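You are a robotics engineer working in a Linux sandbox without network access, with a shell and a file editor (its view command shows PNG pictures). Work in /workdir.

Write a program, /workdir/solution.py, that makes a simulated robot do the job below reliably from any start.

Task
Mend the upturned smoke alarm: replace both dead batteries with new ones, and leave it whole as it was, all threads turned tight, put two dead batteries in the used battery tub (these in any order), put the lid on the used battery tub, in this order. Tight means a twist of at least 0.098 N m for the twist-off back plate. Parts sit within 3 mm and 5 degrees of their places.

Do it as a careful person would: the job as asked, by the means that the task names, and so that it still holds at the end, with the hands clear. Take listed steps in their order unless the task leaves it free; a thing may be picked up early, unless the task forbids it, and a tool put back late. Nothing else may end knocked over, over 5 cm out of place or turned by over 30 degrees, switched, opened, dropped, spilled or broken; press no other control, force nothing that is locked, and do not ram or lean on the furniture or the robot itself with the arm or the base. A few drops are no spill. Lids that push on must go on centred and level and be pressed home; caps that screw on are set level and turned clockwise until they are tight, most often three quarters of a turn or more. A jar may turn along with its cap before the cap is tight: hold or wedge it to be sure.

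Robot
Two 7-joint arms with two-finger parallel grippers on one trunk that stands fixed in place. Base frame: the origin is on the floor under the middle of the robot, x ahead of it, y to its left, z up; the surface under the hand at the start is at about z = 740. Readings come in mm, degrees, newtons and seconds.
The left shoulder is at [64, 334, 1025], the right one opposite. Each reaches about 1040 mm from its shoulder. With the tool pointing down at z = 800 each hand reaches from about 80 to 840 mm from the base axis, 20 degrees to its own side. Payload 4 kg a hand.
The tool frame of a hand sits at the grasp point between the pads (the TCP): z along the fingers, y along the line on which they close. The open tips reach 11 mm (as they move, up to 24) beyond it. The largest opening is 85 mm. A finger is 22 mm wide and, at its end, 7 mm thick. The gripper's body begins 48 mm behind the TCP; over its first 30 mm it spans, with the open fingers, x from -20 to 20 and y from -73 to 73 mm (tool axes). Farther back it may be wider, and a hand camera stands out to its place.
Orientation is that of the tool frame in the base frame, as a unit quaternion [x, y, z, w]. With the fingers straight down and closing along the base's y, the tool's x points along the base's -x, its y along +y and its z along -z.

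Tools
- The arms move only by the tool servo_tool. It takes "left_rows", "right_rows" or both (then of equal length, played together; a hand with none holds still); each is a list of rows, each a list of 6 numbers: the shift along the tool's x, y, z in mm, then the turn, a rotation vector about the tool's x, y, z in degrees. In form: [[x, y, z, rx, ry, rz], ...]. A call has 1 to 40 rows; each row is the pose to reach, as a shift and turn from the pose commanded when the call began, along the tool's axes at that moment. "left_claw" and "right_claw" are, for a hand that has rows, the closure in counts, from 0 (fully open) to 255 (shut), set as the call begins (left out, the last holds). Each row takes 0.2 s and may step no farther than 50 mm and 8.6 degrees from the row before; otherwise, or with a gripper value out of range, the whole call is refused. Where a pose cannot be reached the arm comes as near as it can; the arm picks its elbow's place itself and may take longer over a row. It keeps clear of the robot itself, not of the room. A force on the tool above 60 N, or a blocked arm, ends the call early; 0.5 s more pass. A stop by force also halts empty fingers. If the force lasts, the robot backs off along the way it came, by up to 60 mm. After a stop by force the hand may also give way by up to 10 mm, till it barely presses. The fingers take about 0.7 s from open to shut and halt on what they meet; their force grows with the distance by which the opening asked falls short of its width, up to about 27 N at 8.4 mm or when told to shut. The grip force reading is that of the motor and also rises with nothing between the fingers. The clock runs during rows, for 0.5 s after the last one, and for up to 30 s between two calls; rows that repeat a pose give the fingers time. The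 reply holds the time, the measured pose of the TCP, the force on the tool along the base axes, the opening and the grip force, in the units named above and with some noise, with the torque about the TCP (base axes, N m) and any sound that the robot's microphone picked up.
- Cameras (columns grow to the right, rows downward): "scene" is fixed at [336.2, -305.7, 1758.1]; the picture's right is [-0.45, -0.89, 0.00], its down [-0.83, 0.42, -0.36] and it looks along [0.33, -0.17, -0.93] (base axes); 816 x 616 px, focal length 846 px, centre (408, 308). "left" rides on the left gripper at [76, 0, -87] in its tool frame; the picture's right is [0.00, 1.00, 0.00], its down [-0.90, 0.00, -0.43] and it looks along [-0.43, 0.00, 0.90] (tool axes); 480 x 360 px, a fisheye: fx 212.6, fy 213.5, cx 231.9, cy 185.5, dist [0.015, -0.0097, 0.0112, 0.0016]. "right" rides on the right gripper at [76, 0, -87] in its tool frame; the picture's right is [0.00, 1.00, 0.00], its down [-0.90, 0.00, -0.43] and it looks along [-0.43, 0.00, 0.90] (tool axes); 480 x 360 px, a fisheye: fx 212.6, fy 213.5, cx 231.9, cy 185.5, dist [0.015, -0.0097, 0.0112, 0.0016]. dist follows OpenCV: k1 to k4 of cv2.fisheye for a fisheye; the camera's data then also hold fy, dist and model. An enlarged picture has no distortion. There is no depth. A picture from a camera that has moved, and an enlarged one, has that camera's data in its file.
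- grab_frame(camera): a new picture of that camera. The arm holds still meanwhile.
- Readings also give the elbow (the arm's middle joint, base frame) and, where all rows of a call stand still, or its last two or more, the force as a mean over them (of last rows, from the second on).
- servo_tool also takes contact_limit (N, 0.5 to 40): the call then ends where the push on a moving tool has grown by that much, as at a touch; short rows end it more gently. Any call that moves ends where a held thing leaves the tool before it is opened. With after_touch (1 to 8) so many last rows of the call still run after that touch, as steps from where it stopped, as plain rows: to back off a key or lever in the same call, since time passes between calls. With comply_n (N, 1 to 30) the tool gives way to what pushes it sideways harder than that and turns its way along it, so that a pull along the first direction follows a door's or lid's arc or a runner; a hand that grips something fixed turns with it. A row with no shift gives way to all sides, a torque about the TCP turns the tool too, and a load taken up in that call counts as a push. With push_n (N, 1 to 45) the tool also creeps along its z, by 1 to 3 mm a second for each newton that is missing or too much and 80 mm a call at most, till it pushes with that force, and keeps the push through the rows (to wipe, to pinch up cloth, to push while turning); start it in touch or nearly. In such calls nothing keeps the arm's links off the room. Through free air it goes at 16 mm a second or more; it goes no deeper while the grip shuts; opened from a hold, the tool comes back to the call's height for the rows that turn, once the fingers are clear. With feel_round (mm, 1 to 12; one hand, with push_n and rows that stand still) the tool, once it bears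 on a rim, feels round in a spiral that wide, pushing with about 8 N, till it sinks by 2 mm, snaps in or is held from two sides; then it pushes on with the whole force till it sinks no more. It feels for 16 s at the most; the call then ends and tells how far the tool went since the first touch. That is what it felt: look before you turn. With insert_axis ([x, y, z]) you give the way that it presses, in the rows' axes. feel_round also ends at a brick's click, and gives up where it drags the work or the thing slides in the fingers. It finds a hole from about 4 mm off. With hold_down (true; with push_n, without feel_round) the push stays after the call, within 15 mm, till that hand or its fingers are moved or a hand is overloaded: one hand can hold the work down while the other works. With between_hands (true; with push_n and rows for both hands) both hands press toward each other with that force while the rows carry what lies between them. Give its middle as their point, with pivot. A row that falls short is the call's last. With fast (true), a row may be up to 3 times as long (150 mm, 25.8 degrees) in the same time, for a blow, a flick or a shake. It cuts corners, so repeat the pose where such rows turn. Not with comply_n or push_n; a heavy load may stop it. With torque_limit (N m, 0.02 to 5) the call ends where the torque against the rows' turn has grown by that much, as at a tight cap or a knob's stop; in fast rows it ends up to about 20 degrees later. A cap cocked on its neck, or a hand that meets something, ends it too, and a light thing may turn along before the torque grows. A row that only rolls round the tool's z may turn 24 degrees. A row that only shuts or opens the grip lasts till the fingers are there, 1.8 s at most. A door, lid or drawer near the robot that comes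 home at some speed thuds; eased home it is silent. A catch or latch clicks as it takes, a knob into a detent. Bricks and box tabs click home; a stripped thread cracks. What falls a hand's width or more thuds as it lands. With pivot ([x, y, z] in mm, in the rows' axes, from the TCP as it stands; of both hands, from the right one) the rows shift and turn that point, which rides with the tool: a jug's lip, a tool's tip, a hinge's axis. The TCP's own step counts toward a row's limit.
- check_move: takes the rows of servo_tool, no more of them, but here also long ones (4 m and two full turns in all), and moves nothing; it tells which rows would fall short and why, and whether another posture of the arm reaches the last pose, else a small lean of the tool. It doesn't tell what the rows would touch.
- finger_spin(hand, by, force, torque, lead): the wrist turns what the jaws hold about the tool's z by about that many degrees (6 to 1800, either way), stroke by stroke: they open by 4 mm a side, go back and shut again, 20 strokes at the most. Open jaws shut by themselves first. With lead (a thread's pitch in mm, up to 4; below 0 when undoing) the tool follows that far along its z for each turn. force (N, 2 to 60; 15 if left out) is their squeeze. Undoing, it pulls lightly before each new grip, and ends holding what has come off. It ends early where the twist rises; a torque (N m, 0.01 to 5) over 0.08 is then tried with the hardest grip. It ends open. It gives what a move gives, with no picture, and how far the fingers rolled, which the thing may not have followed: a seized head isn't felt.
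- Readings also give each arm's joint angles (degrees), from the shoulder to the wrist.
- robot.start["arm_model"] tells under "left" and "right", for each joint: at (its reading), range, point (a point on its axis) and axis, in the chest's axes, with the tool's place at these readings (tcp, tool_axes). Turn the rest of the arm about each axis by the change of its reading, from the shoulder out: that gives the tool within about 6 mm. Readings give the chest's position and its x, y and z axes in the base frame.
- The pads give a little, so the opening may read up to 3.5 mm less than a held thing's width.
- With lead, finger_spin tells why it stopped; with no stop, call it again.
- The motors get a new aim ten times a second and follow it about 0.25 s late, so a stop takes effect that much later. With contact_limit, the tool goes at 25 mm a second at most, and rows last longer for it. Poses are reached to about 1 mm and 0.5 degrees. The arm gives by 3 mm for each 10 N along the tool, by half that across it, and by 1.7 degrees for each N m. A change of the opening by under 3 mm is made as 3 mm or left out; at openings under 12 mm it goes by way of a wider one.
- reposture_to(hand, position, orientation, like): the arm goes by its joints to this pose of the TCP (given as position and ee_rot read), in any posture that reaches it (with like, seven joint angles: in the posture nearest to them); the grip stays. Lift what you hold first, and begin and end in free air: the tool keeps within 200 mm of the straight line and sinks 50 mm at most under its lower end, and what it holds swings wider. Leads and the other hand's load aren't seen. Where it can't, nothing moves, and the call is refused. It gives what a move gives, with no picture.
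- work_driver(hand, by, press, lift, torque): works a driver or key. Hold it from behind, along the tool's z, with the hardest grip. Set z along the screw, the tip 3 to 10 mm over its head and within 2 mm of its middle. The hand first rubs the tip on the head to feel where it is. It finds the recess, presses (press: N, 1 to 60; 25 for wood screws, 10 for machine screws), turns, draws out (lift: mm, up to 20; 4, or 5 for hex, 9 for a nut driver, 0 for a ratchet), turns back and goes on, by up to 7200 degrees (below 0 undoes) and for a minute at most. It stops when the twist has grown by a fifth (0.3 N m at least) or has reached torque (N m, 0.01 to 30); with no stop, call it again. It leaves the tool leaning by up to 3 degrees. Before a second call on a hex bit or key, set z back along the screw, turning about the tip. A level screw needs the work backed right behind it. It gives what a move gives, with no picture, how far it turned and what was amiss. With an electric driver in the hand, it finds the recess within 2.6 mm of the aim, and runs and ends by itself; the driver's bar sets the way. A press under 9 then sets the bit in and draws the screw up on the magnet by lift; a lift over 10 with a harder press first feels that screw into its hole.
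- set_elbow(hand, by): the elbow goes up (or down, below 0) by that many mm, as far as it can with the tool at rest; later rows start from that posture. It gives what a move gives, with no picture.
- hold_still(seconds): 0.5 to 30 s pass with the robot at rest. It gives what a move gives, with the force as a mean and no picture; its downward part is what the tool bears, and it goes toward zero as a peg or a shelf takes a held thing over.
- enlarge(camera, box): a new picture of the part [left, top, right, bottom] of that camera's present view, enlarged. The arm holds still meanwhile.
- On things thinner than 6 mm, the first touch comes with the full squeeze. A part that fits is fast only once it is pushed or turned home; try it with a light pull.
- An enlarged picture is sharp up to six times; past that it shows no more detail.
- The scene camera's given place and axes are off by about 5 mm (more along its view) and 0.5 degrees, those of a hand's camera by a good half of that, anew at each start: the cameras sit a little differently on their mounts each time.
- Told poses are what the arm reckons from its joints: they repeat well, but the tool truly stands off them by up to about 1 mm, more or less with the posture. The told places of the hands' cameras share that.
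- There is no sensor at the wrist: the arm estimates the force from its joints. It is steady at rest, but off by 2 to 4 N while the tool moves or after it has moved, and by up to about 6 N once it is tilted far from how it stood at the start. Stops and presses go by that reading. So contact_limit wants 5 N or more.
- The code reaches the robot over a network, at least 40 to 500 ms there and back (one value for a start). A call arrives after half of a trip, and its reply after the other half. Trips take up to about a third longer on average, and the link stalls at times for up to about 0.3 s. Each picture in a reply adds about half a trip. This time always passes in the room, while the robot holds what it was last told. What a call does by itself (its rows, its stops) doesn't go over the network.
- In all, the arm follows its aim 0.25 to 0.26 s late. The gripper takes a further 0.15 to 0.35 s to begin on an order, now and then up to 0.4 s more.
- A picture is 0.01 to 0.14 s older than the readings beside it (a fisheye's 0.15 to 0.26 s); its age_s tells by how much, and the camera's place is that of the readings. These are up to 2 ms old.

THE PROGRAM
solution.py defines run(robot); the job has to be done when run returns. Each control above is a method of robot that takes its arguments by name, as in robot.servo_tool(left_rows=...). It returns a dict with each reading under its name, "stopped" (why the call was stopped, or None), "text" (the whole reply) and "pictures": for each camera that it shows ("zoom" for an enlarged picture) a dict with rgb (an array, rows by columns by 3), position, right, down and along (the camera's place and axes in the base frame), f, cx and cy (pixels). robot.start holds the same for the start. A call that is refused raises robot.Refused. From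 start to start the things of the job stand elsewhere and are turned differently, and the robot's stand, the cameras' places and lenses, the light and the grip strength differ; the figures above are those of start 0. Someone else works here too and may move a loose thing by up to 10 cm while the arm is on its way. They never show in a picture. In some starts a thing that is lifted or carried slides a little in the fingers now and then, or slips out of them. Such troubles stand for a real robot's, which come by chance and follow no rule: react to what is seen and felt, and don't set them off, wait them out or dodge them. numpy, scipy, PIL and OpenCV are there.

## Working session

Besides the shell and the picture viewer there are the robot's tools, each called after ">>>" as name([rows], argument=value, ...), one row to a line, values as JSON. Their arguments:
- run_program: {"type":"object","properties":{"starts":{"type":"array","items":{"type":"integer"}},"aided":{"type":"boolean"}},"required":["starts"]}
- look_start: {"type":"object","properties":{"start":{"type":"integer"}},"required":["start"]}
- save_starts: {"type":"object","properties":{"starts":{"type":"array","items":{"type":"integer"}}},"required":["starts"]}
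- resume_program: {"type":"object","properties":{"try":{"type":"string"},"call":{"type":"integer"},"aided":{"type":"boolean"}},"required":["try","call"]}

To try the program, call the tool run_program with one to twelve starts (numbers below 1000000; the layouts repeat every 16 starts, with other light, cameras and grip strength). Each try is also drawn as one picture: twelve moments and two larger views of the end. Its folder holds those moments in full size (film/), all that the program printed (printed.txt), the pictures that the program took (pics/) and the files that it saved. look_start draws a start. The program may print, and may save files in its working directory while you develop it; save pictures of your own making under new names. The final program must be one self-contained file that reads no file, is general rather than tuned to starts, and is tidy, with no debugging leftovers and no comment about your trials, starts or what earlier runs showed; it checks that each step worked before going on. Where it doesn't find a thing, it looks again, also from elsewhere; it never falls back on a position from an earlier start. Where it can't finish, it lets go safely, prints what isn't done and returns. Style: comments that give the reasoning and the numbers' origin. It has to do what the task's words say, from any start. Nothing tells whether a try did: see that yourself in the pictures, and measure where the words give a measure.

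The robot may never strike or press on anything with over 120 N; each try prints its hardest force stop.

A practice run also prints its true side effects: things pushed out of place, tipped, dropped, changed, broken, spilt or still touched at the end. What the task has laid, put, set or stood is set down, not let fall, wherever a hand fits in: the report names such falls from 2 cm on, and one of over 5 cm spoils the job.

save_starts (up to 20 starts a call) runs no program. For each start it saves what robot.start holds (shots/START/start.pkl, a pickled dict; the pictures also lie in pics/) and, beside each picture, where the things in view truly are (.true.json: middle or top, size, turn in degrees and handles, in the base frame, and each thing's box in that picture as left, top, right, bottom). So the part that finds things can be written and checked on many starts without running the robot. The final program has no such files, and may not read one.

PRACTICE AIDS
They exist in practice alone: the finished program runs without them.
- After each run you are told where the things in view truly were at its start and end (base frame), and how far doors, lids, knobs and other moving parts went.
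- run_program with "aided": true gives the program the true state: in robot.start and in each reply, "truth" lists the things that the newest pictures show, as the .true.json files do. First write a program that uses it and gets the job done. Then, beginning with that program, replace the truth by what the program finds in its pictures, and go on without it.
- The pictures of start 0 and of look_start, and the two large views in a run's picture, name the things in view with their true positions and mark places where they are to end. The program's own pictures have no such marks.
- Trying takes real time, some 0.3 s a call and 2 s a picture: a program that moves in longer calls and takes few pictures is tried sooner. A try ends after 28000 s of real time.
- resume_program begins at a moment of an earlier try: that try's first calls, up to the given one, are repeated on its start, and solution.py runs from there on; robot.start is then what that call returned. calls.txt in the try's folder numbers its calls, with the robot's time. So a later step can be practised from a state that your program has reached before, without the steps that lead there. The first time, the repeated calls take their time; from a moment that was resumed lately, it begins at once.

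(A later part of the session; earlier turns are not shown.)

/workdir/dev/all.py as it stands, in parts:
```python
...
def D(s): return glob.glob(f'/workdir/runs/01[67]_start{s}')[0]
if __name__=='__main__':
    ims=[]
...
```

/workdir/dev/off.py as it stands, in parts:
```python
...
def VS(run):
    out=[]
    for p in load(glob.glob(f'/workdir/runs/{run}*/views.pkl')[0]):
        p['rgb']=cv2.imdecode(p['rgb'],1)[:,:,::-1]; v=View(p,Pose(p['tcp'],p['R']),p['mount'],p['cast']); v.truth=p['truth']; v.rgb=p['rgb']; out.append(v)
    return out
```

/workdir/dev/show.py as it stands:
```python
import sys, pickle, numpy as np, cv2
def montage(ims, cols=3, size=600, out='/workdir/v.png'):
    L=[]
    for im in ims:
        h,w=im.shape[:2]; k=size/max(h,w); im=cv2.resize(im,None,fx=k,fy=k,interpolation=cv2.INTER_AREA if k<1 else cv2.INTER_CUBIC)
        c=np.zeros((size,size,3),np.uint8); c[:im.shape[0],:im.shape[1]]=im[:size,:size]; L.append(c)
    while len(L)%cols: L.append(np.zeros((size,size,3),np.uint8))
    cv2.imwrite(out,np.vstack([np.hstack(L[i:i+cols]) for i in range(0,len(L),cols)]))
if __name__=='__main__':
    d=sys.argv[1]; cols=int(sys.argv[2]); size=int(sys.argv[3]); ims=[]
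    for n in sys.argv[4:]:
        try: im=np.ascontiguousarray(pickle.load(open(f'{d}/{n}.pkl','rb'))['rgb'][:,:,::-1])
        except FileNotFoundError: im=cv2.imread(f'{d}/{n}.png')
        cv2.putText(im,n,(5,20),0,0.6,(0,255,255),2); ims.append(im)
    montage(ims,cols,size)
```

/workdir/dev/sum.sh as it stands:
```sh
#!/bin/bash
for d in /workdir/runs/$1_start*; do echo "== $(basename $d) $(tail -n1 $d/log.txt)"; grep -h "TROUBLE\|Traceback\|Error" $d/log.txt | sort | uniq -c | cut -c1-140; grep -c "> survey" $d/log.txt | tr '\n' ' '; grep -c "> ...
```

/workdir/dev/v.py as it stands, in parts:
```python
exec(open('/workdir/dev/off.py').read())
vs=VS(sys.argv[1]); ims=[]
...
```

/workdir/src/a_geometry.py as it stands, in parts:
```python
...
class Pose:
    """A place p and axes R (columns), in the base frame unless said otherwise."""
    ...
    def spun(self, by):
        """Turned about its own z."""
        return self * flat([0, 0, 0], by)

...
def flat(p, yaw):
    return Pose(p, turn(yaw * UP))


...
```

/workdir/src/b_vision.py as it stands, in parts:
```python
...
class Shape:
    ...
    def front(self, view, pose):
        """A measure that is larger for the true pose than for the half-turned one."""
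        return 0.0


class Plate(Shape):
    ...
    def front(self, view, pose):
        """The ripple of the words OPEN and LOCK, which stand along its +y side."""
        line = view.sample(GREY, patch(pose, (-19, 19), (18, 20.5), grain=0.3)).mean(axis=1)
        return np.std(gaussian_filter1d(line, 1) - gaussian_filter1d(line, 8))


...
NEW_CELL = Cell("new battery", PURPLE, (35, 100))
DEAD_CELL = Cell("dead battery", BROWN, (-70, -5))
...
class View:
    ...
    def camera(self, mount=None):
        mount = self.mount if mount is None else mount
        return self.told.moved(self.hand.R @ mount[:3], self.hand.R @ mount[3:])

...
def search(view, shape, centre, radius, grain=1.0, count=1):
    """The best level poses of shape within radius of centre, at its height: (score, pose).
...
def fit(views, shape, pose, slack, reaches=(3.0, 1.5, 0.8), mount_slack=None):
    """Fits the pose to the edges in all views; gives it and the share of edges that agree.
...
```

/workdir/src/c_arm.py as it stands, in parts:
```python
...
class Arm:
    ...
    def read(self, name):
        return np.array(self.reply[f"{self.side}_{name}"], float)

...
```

```bash
cd /workdir && bash dev/sum.sh 026; n=$(grep -n "TROUBLE" runs/026_start54/log.txt | head -1 | cut -d: -f1); sed -n "$((n-95)),$((n+3))p" runs/026_start54/log.txt | cut -c1-185
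```

```text
== 026_start48 END calls 258 views 56 real 384
1 23 0.18 -0.20 13.82 -0.32 -0.30 0.72 2.32    table 739.46 
== 026_start49 END calls 254 views 55 real 336
1 23 0.16 0.17 13.53 0.56 0.45 0.44 1.40    table 739.76 
== 026_start50 END calls 260 views 55 real 383
1 23 -0.02 0.05 13.54 -0.51 0.27 0.28 1.65    table 738.76 
== 026_start51 END calls 261 views 55 real 353
1 23 0.25 0.27 13.03 -0.02 0.47 0.74 1.84    table 739.26 
== 026_start52 END calls 261 views 55 real 367
1 23 0.36 -0.41 13.82 0.44 0.26 0.68 1.61    table 739.76 
== 026_start53 END calls 269 views 60 real 367
      1 <  seat_plate TROUBLE it slipped out of the fingers
1 25 0.67 0.21 13.72 0.19 0.03 0.25 1.11    table 739.56 
== 026_start54 END calls 315 views 64 real 358
      1 <  fill_bay TROUBLE the cell doesn't snap into its bay
1 24 0.11 -0.21 13.84 -0.24 12.96 13.14 12.95 13.05 12.55 -0.28 0.21 -0.02 1.30    table 739.66 
== 026_start55 END calls 254 views 55 real 333
1 23 0.38 0.19 14.11 -0.04 0.39 -0.07 0.97    table 739.26 
== 026_start56 END calls 254 views 55 real 312
1 23 0.23 -0.01 14.01 -0.69 0.65 0.37 -0.27    table 739.56 
== 026_start57 END calls 260 views 55 real 331
1 23 0.06 0.08 13.83 0.71 -0.41 0.19 1.34    table 739.36 
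== 026_start58 END calls 258 views 55 real 320
1 23 0.66 -0.10 13.92 0.10 -0.23 0.47 1.59    table 739.46 
== 026_start59 END calls 258 views 56 real 339
1 23 0.31 -0.01 13.73 0.42 -0.20 0.10 0.41    table 739.66 
> fill_bay 1
> locate new battery 26.00  [ 716.  -419.5  782.8] y-89.7 l[0. 0.]
> inspect new battery [ 773.5 -553.5  773. ] y91.0 l[0. 0.] 
      #151 t250 r [ 772.  -463.8  849.7] y91.0 F [-0.5  0.2 -0.2] Tz 0.11 op 44.8 {'right_claw': 120}  
      #152 view 34
      #153 t251 r [ 729.3 -470.3  849.2] y97.1 F [ 0.2 -0.1  0.7] Tz -0.13 op 44.8 {'right_claw': 120}  
      #154 view 35
<  inspect ( [ 737.1 -561.3  772.7] y97.1 l[0. 0.])
    fit new battery 1 [ 738.6 -563.6  772.7] y95.4 l[0. 0.] q0.43  TRUE d=[ 1.6 -0.6 21.7] dy=-179.6 tilt 0
      #155 t253 r [ 659.9 -479.   850. ] y97.1 F [-1.7 -1.3  0.6] Tz 0.01 op 44.8   
      #156 t254 r [ 660.1 -479.   849.8] y97.1 F [-1.6 -1.2  0.5] Tz 0.01 op 44.8   
      #157 view 36
      #158 t256 r [ 738.7 -564.2  849.7] y95.3 F [-0.7 -0.4  0.9] Tz -0.05 op 26.6 {'right_claw': 176}  
      #159 view 37
    fit new battery 3 [ 738.  -567.9  750.4] y-85.2 l[0.8 0.1] q0.59  TRUE d=[ 1.  -4.9 -0.6] dy=-0.2 tilt 0
<  locate [ 738.  -567.9  750.4] y-85.2 l[0.8 0.1]
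> take_cell new battery [ 738.  -567.9  750.4] y-85.2 l[0.8 0.1] [ 716.  -419.5  782.8] y-89.7 l[0. 0.]
> grip new battery [ 738.  -567.9  750.4] y-85.2 l[0.8 0.1] [ 716.  -419.5  782.8] y-89.7 l[0. 0.]
      #160 t258 r [ 738.  -568.1  850.1] y94.8 F [-0.1  0.2  0.3] Tz -0.03 op 26.6 {'right_claw': 176}  
      #161 t260 r [ 738.1 -568.2  788.6] y94.8 F [ 0.1 -0.9  1.2] Tz -0.03 op 26.6   
> feel [ 738.  -567.9  769.9] y94.8 l[0. 0.] 2.00
      #162 t262 r [ 737.7 -568.2  769.7] y94.8 F [-1.2  0.4 -0.1] Tz 0.08 op 26.6 {'contact_limit': 6}  
<  feel -0.17
      #163 t264 r [ 737.7 -568.2  769.5] y94.8 F [-0.6  0.6  0.2] Tz 0.01 op 14.1 {'right_claw': 255}  
   held [  0.2   0.  -19.1] y180.0 l[0.  0.1]  TRUE d=[ 0.6 -5.  -0.6] dy=-0.2 tilt 0
      #164 t265 r [ 738.4 -568.1  849.4] y94.8 F [-1.1  0.1 -0.7] Tz 0.07 op 14.1   
      #165 t267 r [ 714.1 -419.8  849.7] y90.5 F [-0.9 -0.5  1.3] Tz -0.07 op 14.1   
      #166 t269 r [ 713.3 -419.6  821.4] y90.5 F [0.  1.  0.2] Tz 0.05 op 14.1   
      #167 view 38
    fit open alarm 1 [ 701.2 -420.   790.3] y-89.8 l[0. 0.] q0.65  TRUE d=[ 0.2  0.  19.3] dy=0.2 tilt 0
      #168 t270 r [ 714.2 -420.7  820.1] y90.0 F [-0.5 -0.3 -0.1] Tz 0.09 op 14.1   
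> lower [ 715.8 -419.9  782.8] y-89.8 l[ 0. -3.] 5
> feel [ 715.2 -420.1  793.9] y90.2 l[ 0.1 -3. ] 13
      #169 t271 r [ 714.4 -420.2  815.2] y90.0 F [-0.7 -0.7  1.7] Tz 0.06 op 14.1 {'contact_limit': 6} (right hand): the force on the tool changed by as muc 
      #170 t273 r [ 714.3 -420.2  818.2] y90.0 F [-1.6 -0.4  0.2] Tz 0.13 op 14.1   
      #171 t274 r [ 714.3 -420.1  814.8] y90.1 F [-0.2  0.3  0.9] Tz 0.1 op 14.1 {'contact_limit': 6} (right hand): the force on the tool changed by as muc 
<  feel 20.96
<  lower 12.96
      #172 t275 r [ 714.  -419.2  819.1] y90.6 F [-0.6  0.1  0.6] Tz -0.03 op 14.1   
> lower [ 715.8 -418.7  782.8] y-89.8 l[ 0. -3.] 5
> feel [ 715.2 -418.9  793.9] y90.2 l[ 0.1 -3. ] 13
      #173 t277 r [ 713.9 -419.1  815.2] y90.2 F [-1.3  0.   0.6] Tz 0.0 op 14.1 {'contact_limit': 6} (right hand): the force on the tool changed by as muc 
      #174 t278 r [ 713.6 -419.3  817.7] y90.2 F [-0.1  0.1  0.3] Tz -0.08 op 14.1   
      #175 t279 r [ 714. -419.  815.] y90.2 F [-1.5 -0.2  2.1] Tz 0.1 op 14.1 {'contact_limit': 6} (right hand): the force on the tool changed by as muc 
<  feel 21.17
<  lower 13.14
      #176 t280 r [ 713.6 -421.5  819.4] y90.2 F [-0.5  0.5 -0.4] Tz 0.01 op 14.1   
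> lower [ 715.8 -421.1  782.8] y-89.8 l[ 0. -3.] 5
> feel [ 715.2 -421.3  793.9] y90.2 l[ 0.1 -3. ] 13
      #177 t282 r [ 714.1 -421.4  814.9] y90.2 F [-2.4 -0.1  2.1] Tz 0.02 op 14.1 {'contact_limit': 6} (right hand): the force on the tool changed by as muc 
      #178 t283 r [ 713.8 -421.   818. ] y90.2 F [-1.3 -0.1 -0.4] Tz -0.02 op 14.1   
      #179 t285 r [ 714.6 -421.6  814.8] y90.3 F [-0.4  0.6  1.1] Tz 0.09 op 14.1 {'contact_limit': 6} (right hand): the force on the tool changed by as muc 
<  feel 20.94
<  lower 12.95
      #180 t286 r [ 713.3 -417.9  819.8] y90.3 F [-1.9  0.3 -0.1] Tz 0.13 op 14.1   
> lower [ 715.8 -417.5  782.8] y-89.8 l[ 0. -3.] 5
> feel [ 715.2 -417.7  793.9] y90.2 l[ 0.1 -3. ] 13
      #181 t287 r [ 713.  -417.7  815. ] y90.4 F [-1.5  0.5  1.4] Tz -0.08 op 14.1 {'contact_limit': 6} (right hand): the force on the tool changed by as muc 
      #182 t289 r [ 713.  -417.7  818.1] y90.4 F [-1.1  0.2  0.6] Tz 0.01 op 14.1   
      #183 t290 r [ 713.4 -417.5  814.9] y90.4 F [-1.7  0.   1.5] Tz -0.09 op 14.1 {'contact_limit': 6} (right hand): the force on the tool changed by as muc 
<  feel 21.10
<  lower 13.05
      #184 t291 r [ 713.4 -422.9  819.9] y89.8 F [-1.6  1.2 -1.6] Tz 0.0 op 14.1   
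> lower [ 715.8 -422.3  782.8] y-89.8 l[ 0. -3.] 5
> feel [ 715.2 -422.5  793.9] y90.2 l[ 0.1 -3. ] 13
      #185 t293 r [ 714.3 -422.7  814.4] y89.8 F [-1.7  0.3  0.9] Tz 0.06 op 14.1 {'contact_limit': 6} (right hand): the force on the tool changed by as muc 
      #186 t294 r [ 714.1 -422.9  817.1] y89.8 F [-0.9  0.4 -0.7] Tz -0.02 op 14.1   
      #187 t295 r [ 714.6 -422.9  814.4] y90.4 F [-2.2 -0.1  1. ] Tz 0.03 op 14.1 {'contact_limit': 6} (right hand): the force on the tool changed by as muc 
<  feel 20.54
<  lower 12.55
> lay_aside
> free_spot [ 701.4 -420.   795.7] y-90.0 l[0. 0.] []
      #188 t297 r [ 713.8 -422.9  849.5] y90.4 F [-1.7  0.1  0.6] Tz -0.04 op 14.1   
      #189 t299 r [ 561.3 -329.9  849.5] y90.3 F [-1.  -0.1  0. ] Tz -0.01 op 14.1   
      #190 view 39
      #191 t300 r [ 580.2 -259.2  849.6] y89.8 F [-1.1 -0.2  0.4] Tz 0.07 op 14.1   
      #192 view 40
      #193 t302 r [ 579.8 -400.6  849.7] y89.8 F [-0.5  0.1  1.3] Tz -0.05 op 14.1   
      #194 view 41
      #195 t304 r [ 631.3 -451.1  849.6] y89.8 F [-0.7  0.1 -1.3] Tz 0.06 op 14.1   
      #196 view 42
<  free_spot [ 631.4 -541.3  739.7] y-90.0 l[0. 0.]
      #197 t306 r [ 631.3 -541.4  848.7] y90.0 F [-0.4  0.3 -0.2] Tz 0.07 op 14.1   
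      #198 t307 r [ 631.7 -542.   790.3] y90.0 F [-0.8  0.1 -0.9] Tz 0.06 op 14.1   
> lower [ 631.4 -541.3  746.7] y-90.0 l[0. 0.] 4
> feel [ 631.4 -541.5  757.8] y90.0 l[0.1 0. ] 12
      #199 t310 r [ 631.7 -541.7  765.5] y90.0 F [-0.9 -0.4  0.8] Tz 0.04 op 14.1 {'contact_limit': 6}  (right hand): the force on the tool changed by as mu 
<  feel 7.72
<  lower -0.28
> put_down
      #200 t311 r [ 631.7 -541.7  765.5] y90.0 F [-1.  -0.3  0.6] Tz 0.05 op 14.1   
      #201 t313 r [ 631.7 -541.6  765.5] y90.0 F [-1.5  0.   0.5] Tz -0.04 op 26.6 {'right_claw': 176}  
      #202 t314 r [ 631.8 -541.6  765.5] y90.0 F [-1.5  0.   0.5] Tz -0.04 op 26.6   
      #203 t315 r [ 631.1 -541.5  785.4] y90.0 F [-0.9 -0.8 -0.1] Tz -0.03 op 26.6   
      #204 t317 r [ 631.9 -541.7  849. ] y90.0 F [-1.1  0.4  0.3] Tz -0.01 op 26.6   
<  fill_bay TROUBLE the cell doesn't snap into its bay
> withdraw
> bay_is_filled 1
<  bay_is_filled False
```

```bash
cd /workdir && for s in 48 54 55; do echo "== $s"; grep "fit tub" runs/026_start$s/log.txt | cut -c1-110; n=$(grep -n "> close_tub" runs/026_start$s/log.txt | head -1 | cut -d: -f1); sed -n "$n,\$p" runs/026_start$s/log.txt | grep -v "inspect\|view" | sed -n '3,36p' | cut -c1-150; done 2>&1 | head -90; cat dev/off.py
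```

```text
== 48
    fit tub 1 [ 694.  -232.5  774.7] y91.9 l[0. 0.] q0.93  TRUE d=[ 1.   0.5 16.7] dy=-0.1 tilt 0
    fit tub 1 [ 693.9 -232.9  774.7] y91.9 l[0. 0.] q0.91  TRUE d=[ 0.9  0.1 16.7] dy=-0.1 tilt 0
    fit tub 1 [ 694.1 -233.   774.7] y92.0 l[0. 0.] q0.90  TRUE d=[ 0.1 -0.  16.7] dy=-0.0 tilt 0
    fit tub 1 [ 694.1 -233.   774.7] y92.0 l[0. 0.] q0.90  TRUE d=[ 0.1  0.  16.7] dy=-0.0 tilt 0
    fit tub 1 [ 694.2 -232.6  774.7] y92.0 l[0. 0.] q0.90  TRUE d=[ 0.2  0.4 16.7] dy=-0.0 tilt 0
    fit tub 1 [ 694.3 -232.8  774.7] y91.7 l[0. 0.] q0.95  TRUE d=[ 0.3  0.2 16.7] dy=-0.3 tilt 0
    fit tub 1 [ 694.1 -232.9  774.7] y91.7 l[0. 0.] q0.96  TRUE d=[ 0.1  0.1 16.7] dy=-0.3 tilt 0
      #225 t439 r [ 768.6 -129.4  849.1] y91.2 F [-0.1 -0.8 -1.2] Tz 0.05 op 45.1 {'right_claw': 120}  
      #227 t442 r [ 786.  -126.3  849.8] y90.7 F [-0.3 -0.2 -0.2] Tz -0.06 op 45.1 {'right_claw': 120}  
    fit lid 1 [ 787.1 -216.4  750.5] y91.0 l[0. 0.] q0.74  TRUE d=[1.1 0.6 5.5] dy=-180.0 tilt 0
      #229 t445 r [ 787.5 -215.9  849.3] y91.1 F [-0.6 -0.2  0.1] Tz 0.12 op 72.0 {'right_claw': 40}  
    fit lid 2 [ 786.9 -216.2  750.7] y91.1 l[-0.5 -0.4] q0.82  TRUE d=[0.9 0.8 5.7] dy=-179.9 tilt 0
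<  locate [ 786.9 -216.2  750.7] y91.1 l[-0.5 -0.4]
> grip lid [ 786.9 -216.2  750.7] y91.1 l[-0.5 -0.4]
      #231 t450 r [ 785.8 -216.7  848.9] y91.1 F [-0.4 -0.5 -0.3] Tz -0.06 op 72.0 {'right_claw': 40}  
      #232 t452 r [ 785.3 -216.3  779.2] y91.0 F [-0.3 -1.  -0.5] Tz 0.1 op 72.0   
> feel [ 786.5 -216.3  761.2] y91.1 l[ 0.4 -2.5] 2.00
      #233 t455 r [ 786.2 -215.9  761.8] y91.0 F [ 0.8 -0.9 -0.7] Tz 0.03 op 72.0 {'contact_limit': 6}  
<  feel 0.63
      #234 t457 r [ 786.4 -215.8  761.2] y91.0 F [ 0.5 -1.  -1.3] Tz -0.06 op 57.9 {'right_claw': 255}  
   held [ -0.5   0.  -10.5] y0.0 l[0.  0.2]  TRUE d=[0.9 0.8 5.7] dy=180.0 tilt 0
      #235 t459 r [ 786.6 -216.6  849.1] y91.2 F [ 0.3  0.4 -1. ] Tz 0.03 op 57.9   
      #236 t462 r [ 691.7 -142.7  849.8] y91.8 F [-1.  -0.5  0.3] Tz 0.08 op 57.9   
    fit tub 1 [ 694.1 -232.9  774.7] y91.7 l[0. 0.] q0.96  TRUE d=[ 0.1  0.1 16.7] dy=-0.3 tilt 0
      #238 t464 r [ 694.  -232.4  850.1] y91.8 F [-0.8 -0.6 -1.6] Tz 0.11 op 57.9   
      #239 t466 r [ 693.9 -232.   808.4] y91.8 F [ 0.6  1.3 -0.7] Tz 0.15 op 57.9   
> see_load
    fit lid 1 [ 694.4 -232.6  797.3] y91.8 l[1.1 0. ] q0.82  TRUE d=[0.4 0.4 4.3] dy=179.8 tilt 2
    fit lid 1 [ 694.3 -232.6  797.1] y91.8 l[0.9 0. ] q0.84  TRUE d=[0.3 0.4 4.1] dy=179.8 tilt 2
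    fit lid 1 [ 694.5 -237.7  797. ] y91.8 l[ 0.4 -0. ] q0.55  TRUE d=[ 0.5 -4.7  4. ] dy=179.8 tilt 2
    fit lid 1 [ 694.2 -229.7  797.2] y91.8 l[ 0.8 -0. ] q0.61  TRUE d=[0.2 3.3 4.2] dy=179.8 tilt 2
<  see_load 
   held [ -0.7  -0.4 -11.1] y-0.0 l[ 0.1 -0.7]  TRUE d=[0.4 0.4 4.3] dy=179.8 tilt 2
      #241 t468 r [ 694.2 -232.3  801.4] y91.8 F [-0.3 -0.2 -0.7] Tz 0.17 op 57.9   
> lower [ 694.1 -232.9  778. ] y91.7 l[0. 0.] 3
> feel [ 693.7 -232.2  781.1] y91.8 l[-0.7 -0.1] 11
      #242 t471 r [ 694.8 -232.1  791.4] y91.9 F [-0.8  0.5  1.1] Tz 0.2 op 57.9 {'contact_limit': 6} (right hand): the force on the tool changed by a
<  feel 10.32
<  lower 2.32
> press
      #243 t472 r [ 695.  -232.5  791.3] y91.9 F [-1.   0.8  2.8] Tz 0.11 op 57.9   
== 54
    fit tub 1 [ 618.5 -231.2  774.9] y24.1 l[0. 0.] q0.66  TRUE d=[ 0.5 -0.2 16.9] dy=0.1 tilt 0
    fit tub 1 [ 618.5 -231.   774.9] y24.2 l[0. 0.] q0.77  TRUE d=[ 0.5 -0.  16.9] dy=0.2 tilt 0
    fit tub 1 [ 619.2 -230.4  774.9] y24.2 l[0. 0.] q0.72  TRUE d=[ 0.2  0.6 16.9] dy=0.2 tilt 0
    fit tub 1 [ 619.1 -230.8  774.9] y24.2 l[0. 0.] q0.73  TRUE d=[ 0.1  0.2 16.9] dy=0.2 tilt 0
    fit tub 1 [ 619.  -230.8  774.9] y24.1 l[0. 0.] q0.64  TRUE d=[ 0.   0.2 16.9] dy=0.1 tilt 0
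    fit tub 1 [ 619.  -230.   774.9] y23.9 l[0. 0.] q0.75  TRUE d=[-0.  -0.  16.9] dy=-0.1 tilt 0
    fit tub 1 [ 618.9 -230.3  774.9] y23.9 l[0. 0.] q0.76  TRUE d=[-0.1 -0.3 16.9] dy=-0.1 tilt 0
      #282 t424 r [ 776.7 -226.8  849.5] y70.9 F [-1.2 -0.1 -0.8] Tz 0.06 op 45.1 {'right_claw': 120}  
      #284 t426 r [ 789.7 -215.5  850.1] y70.0 F [-0.8 -0.1  1.1] Tz 0.04 op 45.1 {'right_claw': 120}  
    fit lid 1 [ 759.9 -299.3  750.7] y71.0 l[0. 0.] q0.78  TRUE d=[0.9 0.7 5.7] dy=180.0 tilt 0
      #286 t428 r [ 760.3 -299.9  849.7] y71.1 F [-1.5  0.1  1.3] Tz -0.09 op 72.5 {'right_claw': 40}  
    fit lid 2 [ 760.1 -299.2  750.7] y71.0 l[-1.2 -0.6] q0.73  TRUE d=[1.1 0.8 5.7] dy=180.0 tilt 0
<  locate [ 760.1 -299.2  750.7] y71.0 l[-1.2 -0.6]
> grip lid [ 760.1 -299.2  750.7] y71.0 l[-1.2 -0.6]
      #288 t432 r [ 760.3 -299.9  849.3] y71.1 F [-1.4 -0.1  1.1] Tz -0.08 op 72.5 {'right_claw': 40}  
      #289 t434 r [ 759.2 -298.7  778.9] y71.1 F [-2.  -1.3 -1.4] Tz 0.06 op 72.5   
> feel [ 760.1 -299.2  761.2] y71.0 l[0. 0.] 2.00
      #290 t436 r [ 760.3 -299.3  761. ] y71.1 F [-1.9 -0.7  1. ] Tz -0.02 op 72.5 {'contact_limit': 6}  
<  feel -0.16
      #291 t437 r [ 760.3 -298.5  761.2] y70.8 F [-1.1  0.1 -0.2] Tz -0.03 op 57.7 {'right_claw': 255}  
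   held [ -0.7   0.  -10.5] y0.0 l[ 0. -0.]  TRUE d=[1.  0.9 5.7] dy=179.8 tilt 0
      #292 t439 r [ 760.4 -299.1  850.1] y70.7 F [-2.   0.8 -0.7] Tz -0.04 op 57.7   
      #293 t444 r [ 536.8 -266.2  850.1] y-156.3 F [-1.3  0.6  0.3] Tz 0.0 op 57.7   
    fit tub 1 [ 618.9 -230.3  774.9] y23.9 l[0. 0.] q0.76  TRUE d=[-0.1 -0.3 16.9] dy=-0.1 tilt 0
      #295 t446 r [ 618.5 -230.4  849.7] y-155.9 F [-2.4 -0.7 -0.3] Tz 0.06 op 57.7   
      #296 t447 r [ 618.3 -230.6  808.6] y-155.9 F [-0.7 -0.8  0.5] Tz 0.05 op 57.7   
> see_load
    fit lid 1 [ 619.7 -230.3  797.6] y-155.9 l[0.1 0.1] q0.92  TRUE d=[-0.3 -0.3  4.6] dy=-179.9 tilt 0
    fit lid 1 [ 619.7 -230.3  797.5] y-155.9 l[0.  0.1] q0.92  TRUE d=[-0.3 -0.3  4.5] dy=-179.9 tilt 0
    fit lid 1 [ 619.8 -230.2  797.6] y-155.9 l[0.1 0. ] q0.92  TRUE d=[-0.2 -0.2  4.6] dy=-179.9 tilt 0
    fit lid 1 [ 613.1 -233.2  797.4] y-155.9 l[ 0.2 -0.5] q0.59  TRUE d=[-6.9 -3.2  4.4] dy=-179.9 tilt 0
<  see_load 
   held [ -1.5   0.3 -11. ] y0.0 l[-0.   0.1]  TRUE d=[-0.3 -0.3  4.6] dy=-179.9 tilt 0
      #298 t448 r [ 617.1 -230.   802.6] y-155.9 F [-1.7 -0.5 -0.2] Tz 0.0 op 57.7   
> lower [ 618.9 -230.3  778.2] y-156.1 l[0. 0.] 3
> feel [ 617.4 -230.6  781.2] y-156.1 l[-0.1  0.1] 11
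      #299 t450 r [ 617.9 -230.5  790.5] y-155.9 F [-0.7 -0.2  0.8] Tz -0.09 op 57.7 {'contact_limit': 6} (right hand): the force on the tool changed 
<  feel 9.30
<  lower 1.30
> press
      #300 t451 r [ 618.1 -230.5  790.3] y-156.0 F [-1.4 -0.3  3.9] Tz -0.1 op 57.7   
== 55
    fit tub 1 [ 548.5 -573.6  774.5] y88.7 l[0. 0.] q0.96  TRUE d=[ 0.5  0.4 16.5] dy=-0.3 tilt 0
    fit tub 1 [ 548.5 -574.   774.5] y88.7 l[0. 0.] q0.97  TRUE d=[ 0.5  0.  16.5] dy=-0.3 tilt 0
    fit tub 1 [ 548.6 -573.6  774.5] y88.8 l[0. 0.] q0.96  TRUE d=[ 0.6  0.4 16.5] dy=-0.2 tilt 0
    fit tub 1 [ 548.4 -574.1  774.5] y88.8 l[0. 0.] q0.97  TRUE d=[ 0.4 -0.1 16.5] dy=-0.2 tilt 0
    fit tub 1 [ 548.6 -573.7  774.5] y88.8 l[0. 0.] q0.97  TRUE d=[ 0.6  0.3 16.5] dy=-0.2 tilt 0
import sys, glob, pickle, time, json
exec(open('/workdir/src/a_geometry.py').read()); exec(open('/workdir/src/b_vision.py').read())
np.set_printoptions(suppress=True, precision=2, linewidth=200)
sys.path.insert(0,'/workdir/dev')
from show import montage
def D(s): return glob.glob(f'/workdir/runs/01[67]_start{s}')[0]
def load(f): return pickle.load(open(f,'rb'))
def V(f, mount, cast=np.zeros(3)):
    p=load(f); v=View(p, Pose(p['tcp'],p['R']), mount, cast); v.truth=p['truth']; v.rgb=p['rgb']; return v
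def true(s,name): return [t for t in load(D(s)+'/truth.pkl') if t['name']==name]
def draw(v, shape, pose, k=2):
    im=cv2.resize(np.ascontiguousarray(v.rgb[:,:,::-1]),None,fx=k,fy=k,interpolation=cv2.INTER_CUBIC)
    e=shape.edges(pose.inverse().at(v.camera().p))
    for u in v.project(pose.at(e[:,0])): cv2.circle(im,tuple(int(x) for x in np.round(((u+0.5)*k-0.5)*8)),8,(0,255,255),-1,cv2.LINE_AA,3)
    return im
def VS(run):
    out=[]
    for p in load(glob.glob(f'/workdir/runs/{run}*/views.pkl')[0]):
        p['rgb']=cv2.imdecode(p['rgb'],1)[:,:,::-1]; v=View(p,Pose(p['tcp'],p['R']),p['mount'],p['cast']); v.truth=p['truth']; v.rgb=p['rgb']; out.append(v)
    return out
```

```bash
cd /workdir && cat > dev/loc.py <<'E'
exec(open('/workdir/dev/off.py').read())
import re
from multiprocessing import Pool
def cases(run):
    L=open(run+'/log.txt').read().split('\n'); out=[]
    table=float([l for l in L if l.startswith('   table')][0].split()[1])
    for i,l in enumerate(L):
        m=re.match(r'\s+fit (new|dead) battery 1 \[(.*?)\] y(\S+)',l)
        if m:
            p=np.array(m.group(2).split(),float); yaw=float(m.group(3))
            a=[int(x.split()[-1]) for x in L[:i] if ' view ' in x][-1]
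            out.append((run,a,p,yaw,table,m.group(1)))
    return out
def one(run):
    VV=VS(run.split('/')[-1]); res=[]
    for run,a,p,yaw,table,kind in cases(run):
        shape=NEW_CELL if kind=='new' else DEAD_CELL
        above,views=VV[a],VV[a+1:a+3]
        pose=flat(p,yaw); pose=max(pose,pose.spun(180),key=lambda q:shape.front(above,q))
        T=[t for v in VV[a:a+3] for t in v.truth if ('fresh' if kind=='new' else 'dead') in t['name']]
        line = pose.p - above.camera().p
        places = [pose.p + line * (z - pose.p[2]) / line[2] for z in table + shape.rest + np.arange(0, 60, 2.5)]
        place = max(places, key=lambda place: sum(search(view, shape, place, 1)[0][0] for view in views))
        t=min(T,key=lambda t:np.linalg.norm(place-t['centre']))
        def rep(r): return '%s q%.2f'%(np.round((r[0].p-t['centre'])@r[0].R,1),r[1])
        sl=[3,3,3,*shape.tilt,3]
        A=fit([above]+views,shape,flat(place,pose.yaw),sl,(3.0,3.0,1.5,0.8))
        h=search(views[-1],shape,place,8)[0][1]
        B=fit([above]+views,shape,flat(h.p,pose.yaw),sl,(3.0,3.0,1.5,0.8))
        C=max((fit([above]+views,shape,flat(place,pose.yaw)*Pose([x,0,0]),sl,(3.0,3.0,1.5,0.8)) for x in (-4,0,4)),key=lambda r:r[1])
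        res.append('%s z0 %.0f  %s | %s | %s'%(run[-7:],p[2],rep(A),rep(B),rep(C)))
    return res
if __name__=='__main__':
    runs=sorted(r for k in sys.argv[1:] for r in glob.glob('/workdir/runs/%s_start*'%k))
    with Pool(4) as P:
        for r in P.map(one,runs): print('\n'.join(r))
E
nproc; time python3 dev/loc.py 025 026
```

```text
2
start32 z0 747  [-1.9  1.5  0.4] q0.78 | [-1.9  1.5  0.4] q0.78 | [-1.9  1.5  0.4] q0.78
start32 z0 747  [ 0.8 -1.6  0.2] q0.80 | [ 0.8 -1.6  0.2] q0.80 | [ 0.8 -1.6  0.2] q0.80
start35 z0 746  [-0.1  0.1 -1.3] q0.73 | [-0.1  0.1 -1.3] q0.73 | [-0.1  0.1 -1.4] q0.74
start35 z0 746  [-1.2 -0.3 -0.8] q0.84 | [-1.2 -0.3 -0.8] q0.84 | [-1.2 -0.3 -0.8] q0.86
start42 z0 747  [-0.5  0.2 -0.4] q0.72 | [-0.5  0.2 -0.4] q0.72 | [-0.5  0.3 -0.4] q0.72
start42 z0 747  [ 0.4  0.4 -0.3] q0.72 | [ 0.4  0.4 -0.3] q0.73 | [ 0.4  0.4 -0.3] q0.73
start43 z0 747  [-0.8  0.2 -0.1] q0.86 | [-0.8  0.2 -0.1] q0.86 | [-0.8  0.2 -0.1] q0.86
start43 z0 747  [ 0.6 -0.3 -0.4] q0.83 | [ 0.6 -0.3 -0.4] q0.82 | [ 0.6 -0.3 -0.4] q0.84
start44 z0 747  [1.2 0.  0.4] q0.81 | [1.2 0.  0.5] q0.82 | [1.2 0.  0.4] q0.81
start44 z0 747  [-2.2  0.5  0.3] q0.85 | [-2.2  0.5  0.3] q0.85 | [-2.2  0.5  0.3] q0.87
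start45 z0 746  [-1.6 -0.  -1. ] q0.84 | [-1.6 -0.  -1. ] q0.84 | [-1.6 -0.  -1. ] q0.84
start45 z0 746  [-0.1  0.6 -1. ] q0.88 | [-0.1  0.6 -1. ] q0.88 | [-0.1  0.6 -1. ] q0.88
start46 z0 746  [ 0.7 -0.1 -0.1] q0.79 | [ 0.7 -0.1 -0.1] q0.79 | [ 0.7 -0.1 -0.1] q0.79
start46 z0 746  [-0.9 -0.5 -1. ] q0.90 | [-0.9 -0.5 -1. ] q0.90 | [-0.9 -0.5 -1. ] q0.90
start47 z0 747  [ 0.3  0.2 -0.5] q0.70 | [ 0.3  0.2 -0.5] q0.70 | [ 0.3  0.2 -0.5] q0.70
start47 z0 747  [-1.2  0.2 -0.1] q0.72 | [-1.2  0.1 -0.1] q0.72 | [-1.2  0.2 -0.1] q0.72
start48 z0 746  [-0.2 -0.  -0.7] q0.77 | [-0.2 -0.  -0.8] q0.76 | [-0.2 -0.  -0.7] q0.80
start48 z0 746  [-0.2 -0.6 -0.7] q0.75 | [-0.2 -0.6 -0.7] q0.75 | [-0.2 -0.6 -0.7] q0.75
start49 z0 747  [-1.1 -0.3  0.3] q0.88 | [-1.1 -0.3  0.3] q0.88 | [-1.1 -0.3  0.3] q0.88
start49 z0 747  [ 0.2 -0.2  0.1] q0.86 | [ 0.2 -0.2  0.1] q0.86 | [ 0.2 -0.2  0.1] q0.86
start50 z0 746  [ 0.2  0.8 -1.7] q0.82 | [ 0.2  0.8 -1.7] q0.82 | [ 0.2  0.8 -1.7] q0.82
start50 z0 746  [-0.8 -1.2 -0.9] q0.86 | [-0.8 -1.2 -0.9] q0.86 | [-0.8 -1.2 -0.9] q0.86
start51 z0 746  [ 0.5 -1.  -0.2] q0.88 | [ 0.5 -1.  -0.2] q0.88 | [ 0.5 -1.  -0.2] q0.88
start51 z0 746  [-1.6  0.7 -0.3] q0.86 | [-1.6  0.7 -0.3] q0.86 | [-1.6  0.7 -0.3] q0.86
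start52 z0 747  [-0.9  0.6  0.2] q0.85 | [-0.9  0.6  0.2] q0.85 | [-0.9  0.6  0.2] q0.85
start52 z0 747  [-0.5 -0.4  0.2] q0.81 | [-0.5 -0.4  0.2] q0.81 | [-0.5 -0.4  0.2] q0.81
start53 z0 747  [-0.5  0.  -0.5] q0.88 | [-0.5  0.  -0.5] q0.88 | [-0.5  0.  -0.5] q0.88
start53 z0 747  [-0.8 -0.1 -0.4] q0.84 | [-0.8 -0.1 -0.4] q0.84 | [-0.8 -0.1 -0.4] q0.84
start54 z0 773  [-0.1 -0.8 -0.5] q0.55 | [ 0.  -0.9 -0.8] q0.58 | [ 0.1 -0.9 -0.8] q0.59
start54 z0 773  [ 5.   0.6 -0.4] q0.58 | [-0.6  0.6 -0.5] q0.84 | [-0.6  0.6 -0.5] q0.84
start54 z0 747  [-1.   0.4 -0.3] q0.86 | [-1.   0.4 -0.3] q0.86 | [-1.   0.4 -0.2] q0.86
start55 z0 746  [-0.4  0.6 -1.1] q0.80 | [-0.4  0.6 -1.1] q0.80 | [-0.4  0.6 -1.1] q0.80
start55 z0 746  [-0.7 -0.6 -0.7] q0.81 | [-0.7 -0.6 -0.7] q0.81 | [-0.7 -0.6 -0.7] q0.81
start56 z0 747  [-1.3 -0.1 -0.2] q0.85 | [-1.3 -0.1 -0.2] q0.85 | [-1.3 -0.1 -0.1] q0.86
start56 z0 747  [-0.1  0.8 -0. ] q0.88 | [-0.1  0.8 -0. ] q0.89 | [-0.1  0.8  0. ] q0.89
start57 z0 746  [-1.  -0.  -0.2] q0.67 | [-0.9 -0.  -0.2] q0.68 | [-0.9 -0.  -0.1] q0.68
start57 z0 746  [ 1.1  0.1 -0.8] q0.80 | [ 1.1  0.1 -0.8] q0.80 | [ 1.1  0.1 -0.8] q0.80
start58 z0 746  [-0.7  0.7 -0.5] q0.72 | [-0.7  0.7 -0.5] q0.71 | [-0.7  0.7 -0.5] q0.72
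start58 z0 746  [-0.4  0.3 -0.6] q0.65 | [-0.4  0.3 -0.6] q0.65 | [-0.4  0.3 -0.6] q0.65
start59 z0 747  [ 0.7 -0.1  0.1] q0.84 | [ 0.7 -0.1  0.1] q0.84 | [ 0.7 -0.1  0.1] q0.84
start59 z0 747  [-0.4 -0.2 -0.6] q0.83 | [-0.4 -0.2 -0.6] q0.82 | [-0.4 -0.2 -0.6] q0.83
real	0m38.292s
user	1m14.261s
sys	0m1.289s
```

```bash
cd /workdir && n=$(grep -n "TROUBLE" runs/026_start53/log.txt | head -1 | cut -d: -f1); sed -n "$((n-8)),$((n+28))p" runs/026_start53/log.txt | cut -c1-200; echo; grep -n "fit tub\|inspect tub" runs/026_start59/log.txt | cut -c1-120 | head; grep -h "left the tool" runs/*/calls.txt | head
```

```text
      #176 t331 r [ 511.  -420.   850.1] y89.4 F [ 0.3  0.4 -1.4] Tz 0.05 op 62.9 {'right_claw': 66}  
      #177 t333 r [ 511.8 -420.1  779.9] y89.4 F [ 0.7 -0.7 -0.7] Tz 0.03 op 62.9   
> feel [ 511.4 -420.1  761.7] y89.6 l[0. 0.] 2.00
      #178 t336 r [ 511.7 -419.8  761.4] y89.8 F [ 0.6  1.9 -1.8] Tz 0.13 op 62.9 {'contact_limit': 6}  
<  feel -0.35
      #179 t337 r [ 511.8 -419.8  761.8] y89.8 F [ 0.9  1.5 -1.8] Tz 0.07 op 53.9 {'right_claw': 255}  
   held [ -0.3   0.  -17.2] y180.0 l[ 0.  -0.1]  TRUE d=[ 0.8 -0.1  0.6] dy=-0.2 tilt 0
      #180 t340 r [ 511.  -419.7  849.2] y89.9 F [-1.3 -0.5 -2.4] Tz -0.13 op 0.0  (right hand): the held thing left the tool; the comma 
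<  seat_plate TROUBLE it slipped out of the fingers
> withdraw
> plate_is_seated
> locate back plate 63.00
> inspect back plate [ 511.  -419.9  832. ] y-90.1 l[ 0.4 -0.2] 
      #181 t341 r [ 511.7 -329.8  849.3] y89.8 F [ 1.2 -1.1 -0.2] Tz 0.03 op 44.7 {'right_claw': 120}  
      #182 view 42
      #183 t344 r [ 522.6 -329.9  849.6] y90.6 F [ 0.4  0.6 -0.3] Tz 0.02 op 44.7 {'right_claw': 120}  
      #184 view 43
<  inspect ( [ 525.3 -419.9  744.6] y90.6 l[0. 0.])
    fit back plate 1 [ 524.6 -420.4  744.6] y89.5 l[0. 0.] q0.89  TRUE d=[ 0.6 -0.4  0.6] dy=179.5 tilt 0
      #185 t346 r [ 524.4 -420.4  849.3] y89.7 F [ 1.7 -0.4 -1.5] Tz -0.06 op 62.9 {'right_claw': 66}  
      #186 view 44
    fit back plate 2 [ 524.6 -420.4  744.6] y-90.5 l[-0.   0.3] q0.95  TRUE d=[ 0.6 -0.4  0.6] dy=-0.5 tilt 0
<  locate [ 524.6 -420.4  744.6] y-90.5 l[-0.   0.3]
<  plate_is_seated False
> seat_plate
> locate back plate 63.00
> inspect back plate [ 524.6 -420.4  744.6] y-90.5 l[-0.   0.3] 
      #187 t351 r [ 526.4 -330.7  849.7] y89.7 F [ 0.   0.5 -1.8] Tz -0.02 op 44.7 {'right_claw': 120}  
      #188 view 45
<  inspect ( [ 524.6 -420.4  744.6] y90.6 l[0. 0.])
    fit back plate 1 [ 524.3 -420.4  744.6] y89.5 l[0. 0.] q0.94  TRUE d=[ 0.3 -0.4  0.6] dy=179.5 tilt 0
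      #189 t354 r [ 524.  -420.8  849.6] y89.2 F [ 2.6 -1.2 -1.3] Tz 0.06 op 62.9 {'right_claw': 66}  
      #190 view 46
    fit back plate 2 [ 524.5 -420.4  744.6] y-90.7 l[-0.   0.6] q0.96  TRUE d=[ 0.5 -0.4  0.6] dy=-0.7 tilt 0
<  locate [ 524.5 -420.4  744.6] y-90.7 l[-0.   0.6]
> grip back plate [ 524.5 -420.4  744.6] y-90.7 l[-0.   0.6] [ 651.6 -419.9  795.6] y-59.8 l[0. 0.]
      #191 t358 r [ 524.  -420.5  849.7] y89.4 F [ 2.7 -1.1 -1.3] Tz 0.06 op 62.9 {'right_claw': 66}  

95:> inspect tub [ 389.  -259.   775.2] y40.0 l[0. 0.] 
101:    fit tub 1 [ 382.8 -200.7  774.9] y40.5 l[0. 0.] q0.68  TRUE d=[ 0.8 -0.7 16.9] dy=179.5 tilt 0
132:> inspect tub [ 382.8 -200.7  774.9] y40.5 l[0. 0.] 
136:    fit tub 1 [ 382.8 -200.7  774.9] y40.6 l[0. 0.] q0.68  TRUE d=[ 0.8 -0.7 16.9] dy=179.6 tilt 0
151:> inspect tub [ 382.8 -200.7  774.9] y40.6 l[0. 0.] 
155:    fit tub 1 [ 383.2 -201.2  774.9] y40.5 l[0. 0.] q0.71  TRUE d=[ 0.2 -0.2 16.9] dy=-179.5 tilt 0
160:> inspect tub [ 383.2 -201.2  774.9] y40.5 l[0. 0.] 
164:    fit tub 1 [ 383.1 -201.   774.9] y40.5 l[0. 0.] q0.68  TRUE d=[ 0.1 -0.  16.9] dy=-179.5 tilt 0
195:> inspect tub [ 383.1 -201.   774.9] y40.5 l[0. 0.] 
199:    fit tub 1 [ 383.1 -201.   774.9] y40.5 l[0. 0.] q0.69  TRUE d=[ 0.1 -0.  16.9] dy=-179.5 tilt 0
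```

```bash
cd /workdir && for r in 023_start0 024_start40; do n=$(grep -n "slipped" runs/$r/log.txt | head -1 | cut -d: -f1); echo == $r $n; [ -n "$n" ] && sed -n "$((n-8)),$((n+1))p" runs/$r/log.txt | cut -c1-170; done; grep -l "slipped" runs/*/printed.txt; grep -h -A12 "> see_load" runs/02[456]*/log.txt | grep "held" | awk '{print $2,$3,$4,$5}' | tr '\n' ';' | cut -c1-1500; sed -n 178,183p runs/026_start53/calls.txt | cut -c1-300
```

```text
== 023_start0
== 024_start40 460
      #264 t390 r [ 510.5 -418.6  780. ] y90.5 F [-1.  -0.3 -0.9] Tz -0.03 op 63.2   
> feel [ 510.2 -419.   761.6] y90.2 l[0. 0.] 2.00
      #265 t393 r [ 510.3 -419.1  761.7] y90.0 F [0.9 0.  0.7] Tz 0.12 op 63.2 {'contact_limit': 6}  
<  feel 0.06
      #266 t395 r [ 510.3 -419.2  761.9] y90.0 F [0.6 0.  0.6] Tz 0.09 op 54.1 {'right_claw': 255}  
   held [  0.3   0.  -17.4] y180.0 l[ 0.  -0.3]  TRUE d=[0.3 1.  0.5] dy=0.0 tilt 0
      #267 t397 r [ 510.5 -419.8  849.3] y90.0 F [-0.4  1.4 -0.8] Tz -0.15 op 54.1   
      #268 t399 r [ 650.6 -419.9  849.1] y119.5 F [-1.3  0.5 -0.4] Tz -0.16 op 38.1  (right hand): the held thing left the tool; the comma 
<  seat_plate TROUBLE it slipped out of the fingers
> withdraw
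runs/024_start40/printed.txt
runs/026_start53/printed.txt
[ 0.8 -0.2 -19.6];[ 0.1 -0.1 -19.8];[ -0.4 -0.6 -18.7];[ 0.6 -0.4 -19.6];[ 0.2 -0.4 -14.2];[ 0.9 -0.1 -19.6];[ -0.3 0. -19.2];[ 0.3 0.3 -17.2];[ 0.7 0.2 -11.2];[ 0.7 0.2 -20.4];[ 0.7 -0.2 -20.6];[ -0.4 -0.4 -16.6];[ -0.2 0.3 -11.4];[ 0.4 -0.4 -20.9];[ 2.4 0.2 -22.1];[ 3. 0.1 -23.3];[ 1.3 -0.3 -19.9];[ -0.1 -0.5 -16.5];[ -0.5 -0.3 -11.2];[ 1.6 -0.4 -20.3];[ 0.9 -0.2 -21.;[ 0.6 -0. -20.4];[ -0.6 -0.2 -19.6];[ 0.2 0.4 -16.9];[ 0.3 0.2 -10.2];[ 1.3 -0. -20.3];[ 1.1 -0.2 -21.2];[ -0.1 -0.1 -18.2];[ 0.3 -0.3 -10.7];[ 1.6 -0.4 -21.9];[ 1.2 -0.3 -21.3];[ 0.1 -0.8 -17.4];[ -0.5 -0.1 -11.8];[ -0.4 -0.8 -17.5];[ -0.5 -0.6 -11.7];[ 0.6 0.6 -17.5];[ 1.2 0.6 -10.8];[ 0.5 0. -17.2];[ 0.1 -0.1 -15.4];[ -0.8 -0.3 -17.2];[ -0.7 -0.2 -11.6];[ 0.7 -0.1 -17.2];[ -0.5 -0.5 -11.5];[ 0.3 0.2 -18.1];[ -0.3 0.3 -11.6];[ -0.6 0. -17.6];[ -0.2 -0.3 -10.8];[ -1.3 -0.2 -17.2];[ 0.5 0.6 -12.3];[ -0.7 -0.4 -16.4];[ -0.7 -0.4 -11.1];[ -0.1 -0.2 -17.1];[ 0.1 0.1 -11.2];[ 0.8 0.1 -17.2];[ 0.8 0.1 -13.8];[ 0.1 0.3 -16.1];[ 1.7 0.3 -11.5];[ -0.3 -0.5 -19.7];[ -0.5 -0.1 -11.8];[ -0.3 -0.1 -16.9];[ 0.5 0.3 -11.6];[ -0.3 -0.2 -17.3];[ -1.5 0.3 -11.;[ -0.6 -0.6 -17.4];[ 0.2 -0.2 -11.5];[ 0.5 0. -16.9];[ 0.4 0.2 -11.5];[ -0.1 -0.5 -16.9];[ -0.1 -0.1 -11.7];[ 0. -0.5 -18.;[ -0.1 -0.6 -11.7];[ -1.1 -0.2 -16.9];[ -0.2 0.4 -11.6];
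178 335.5 s servo_tool
179 337.4 s servo_tool
180 339.6 s servo_tool
181 341.4 s servo_tool
182 341.8 s enlarge
183 344.1 s servo_tool
```

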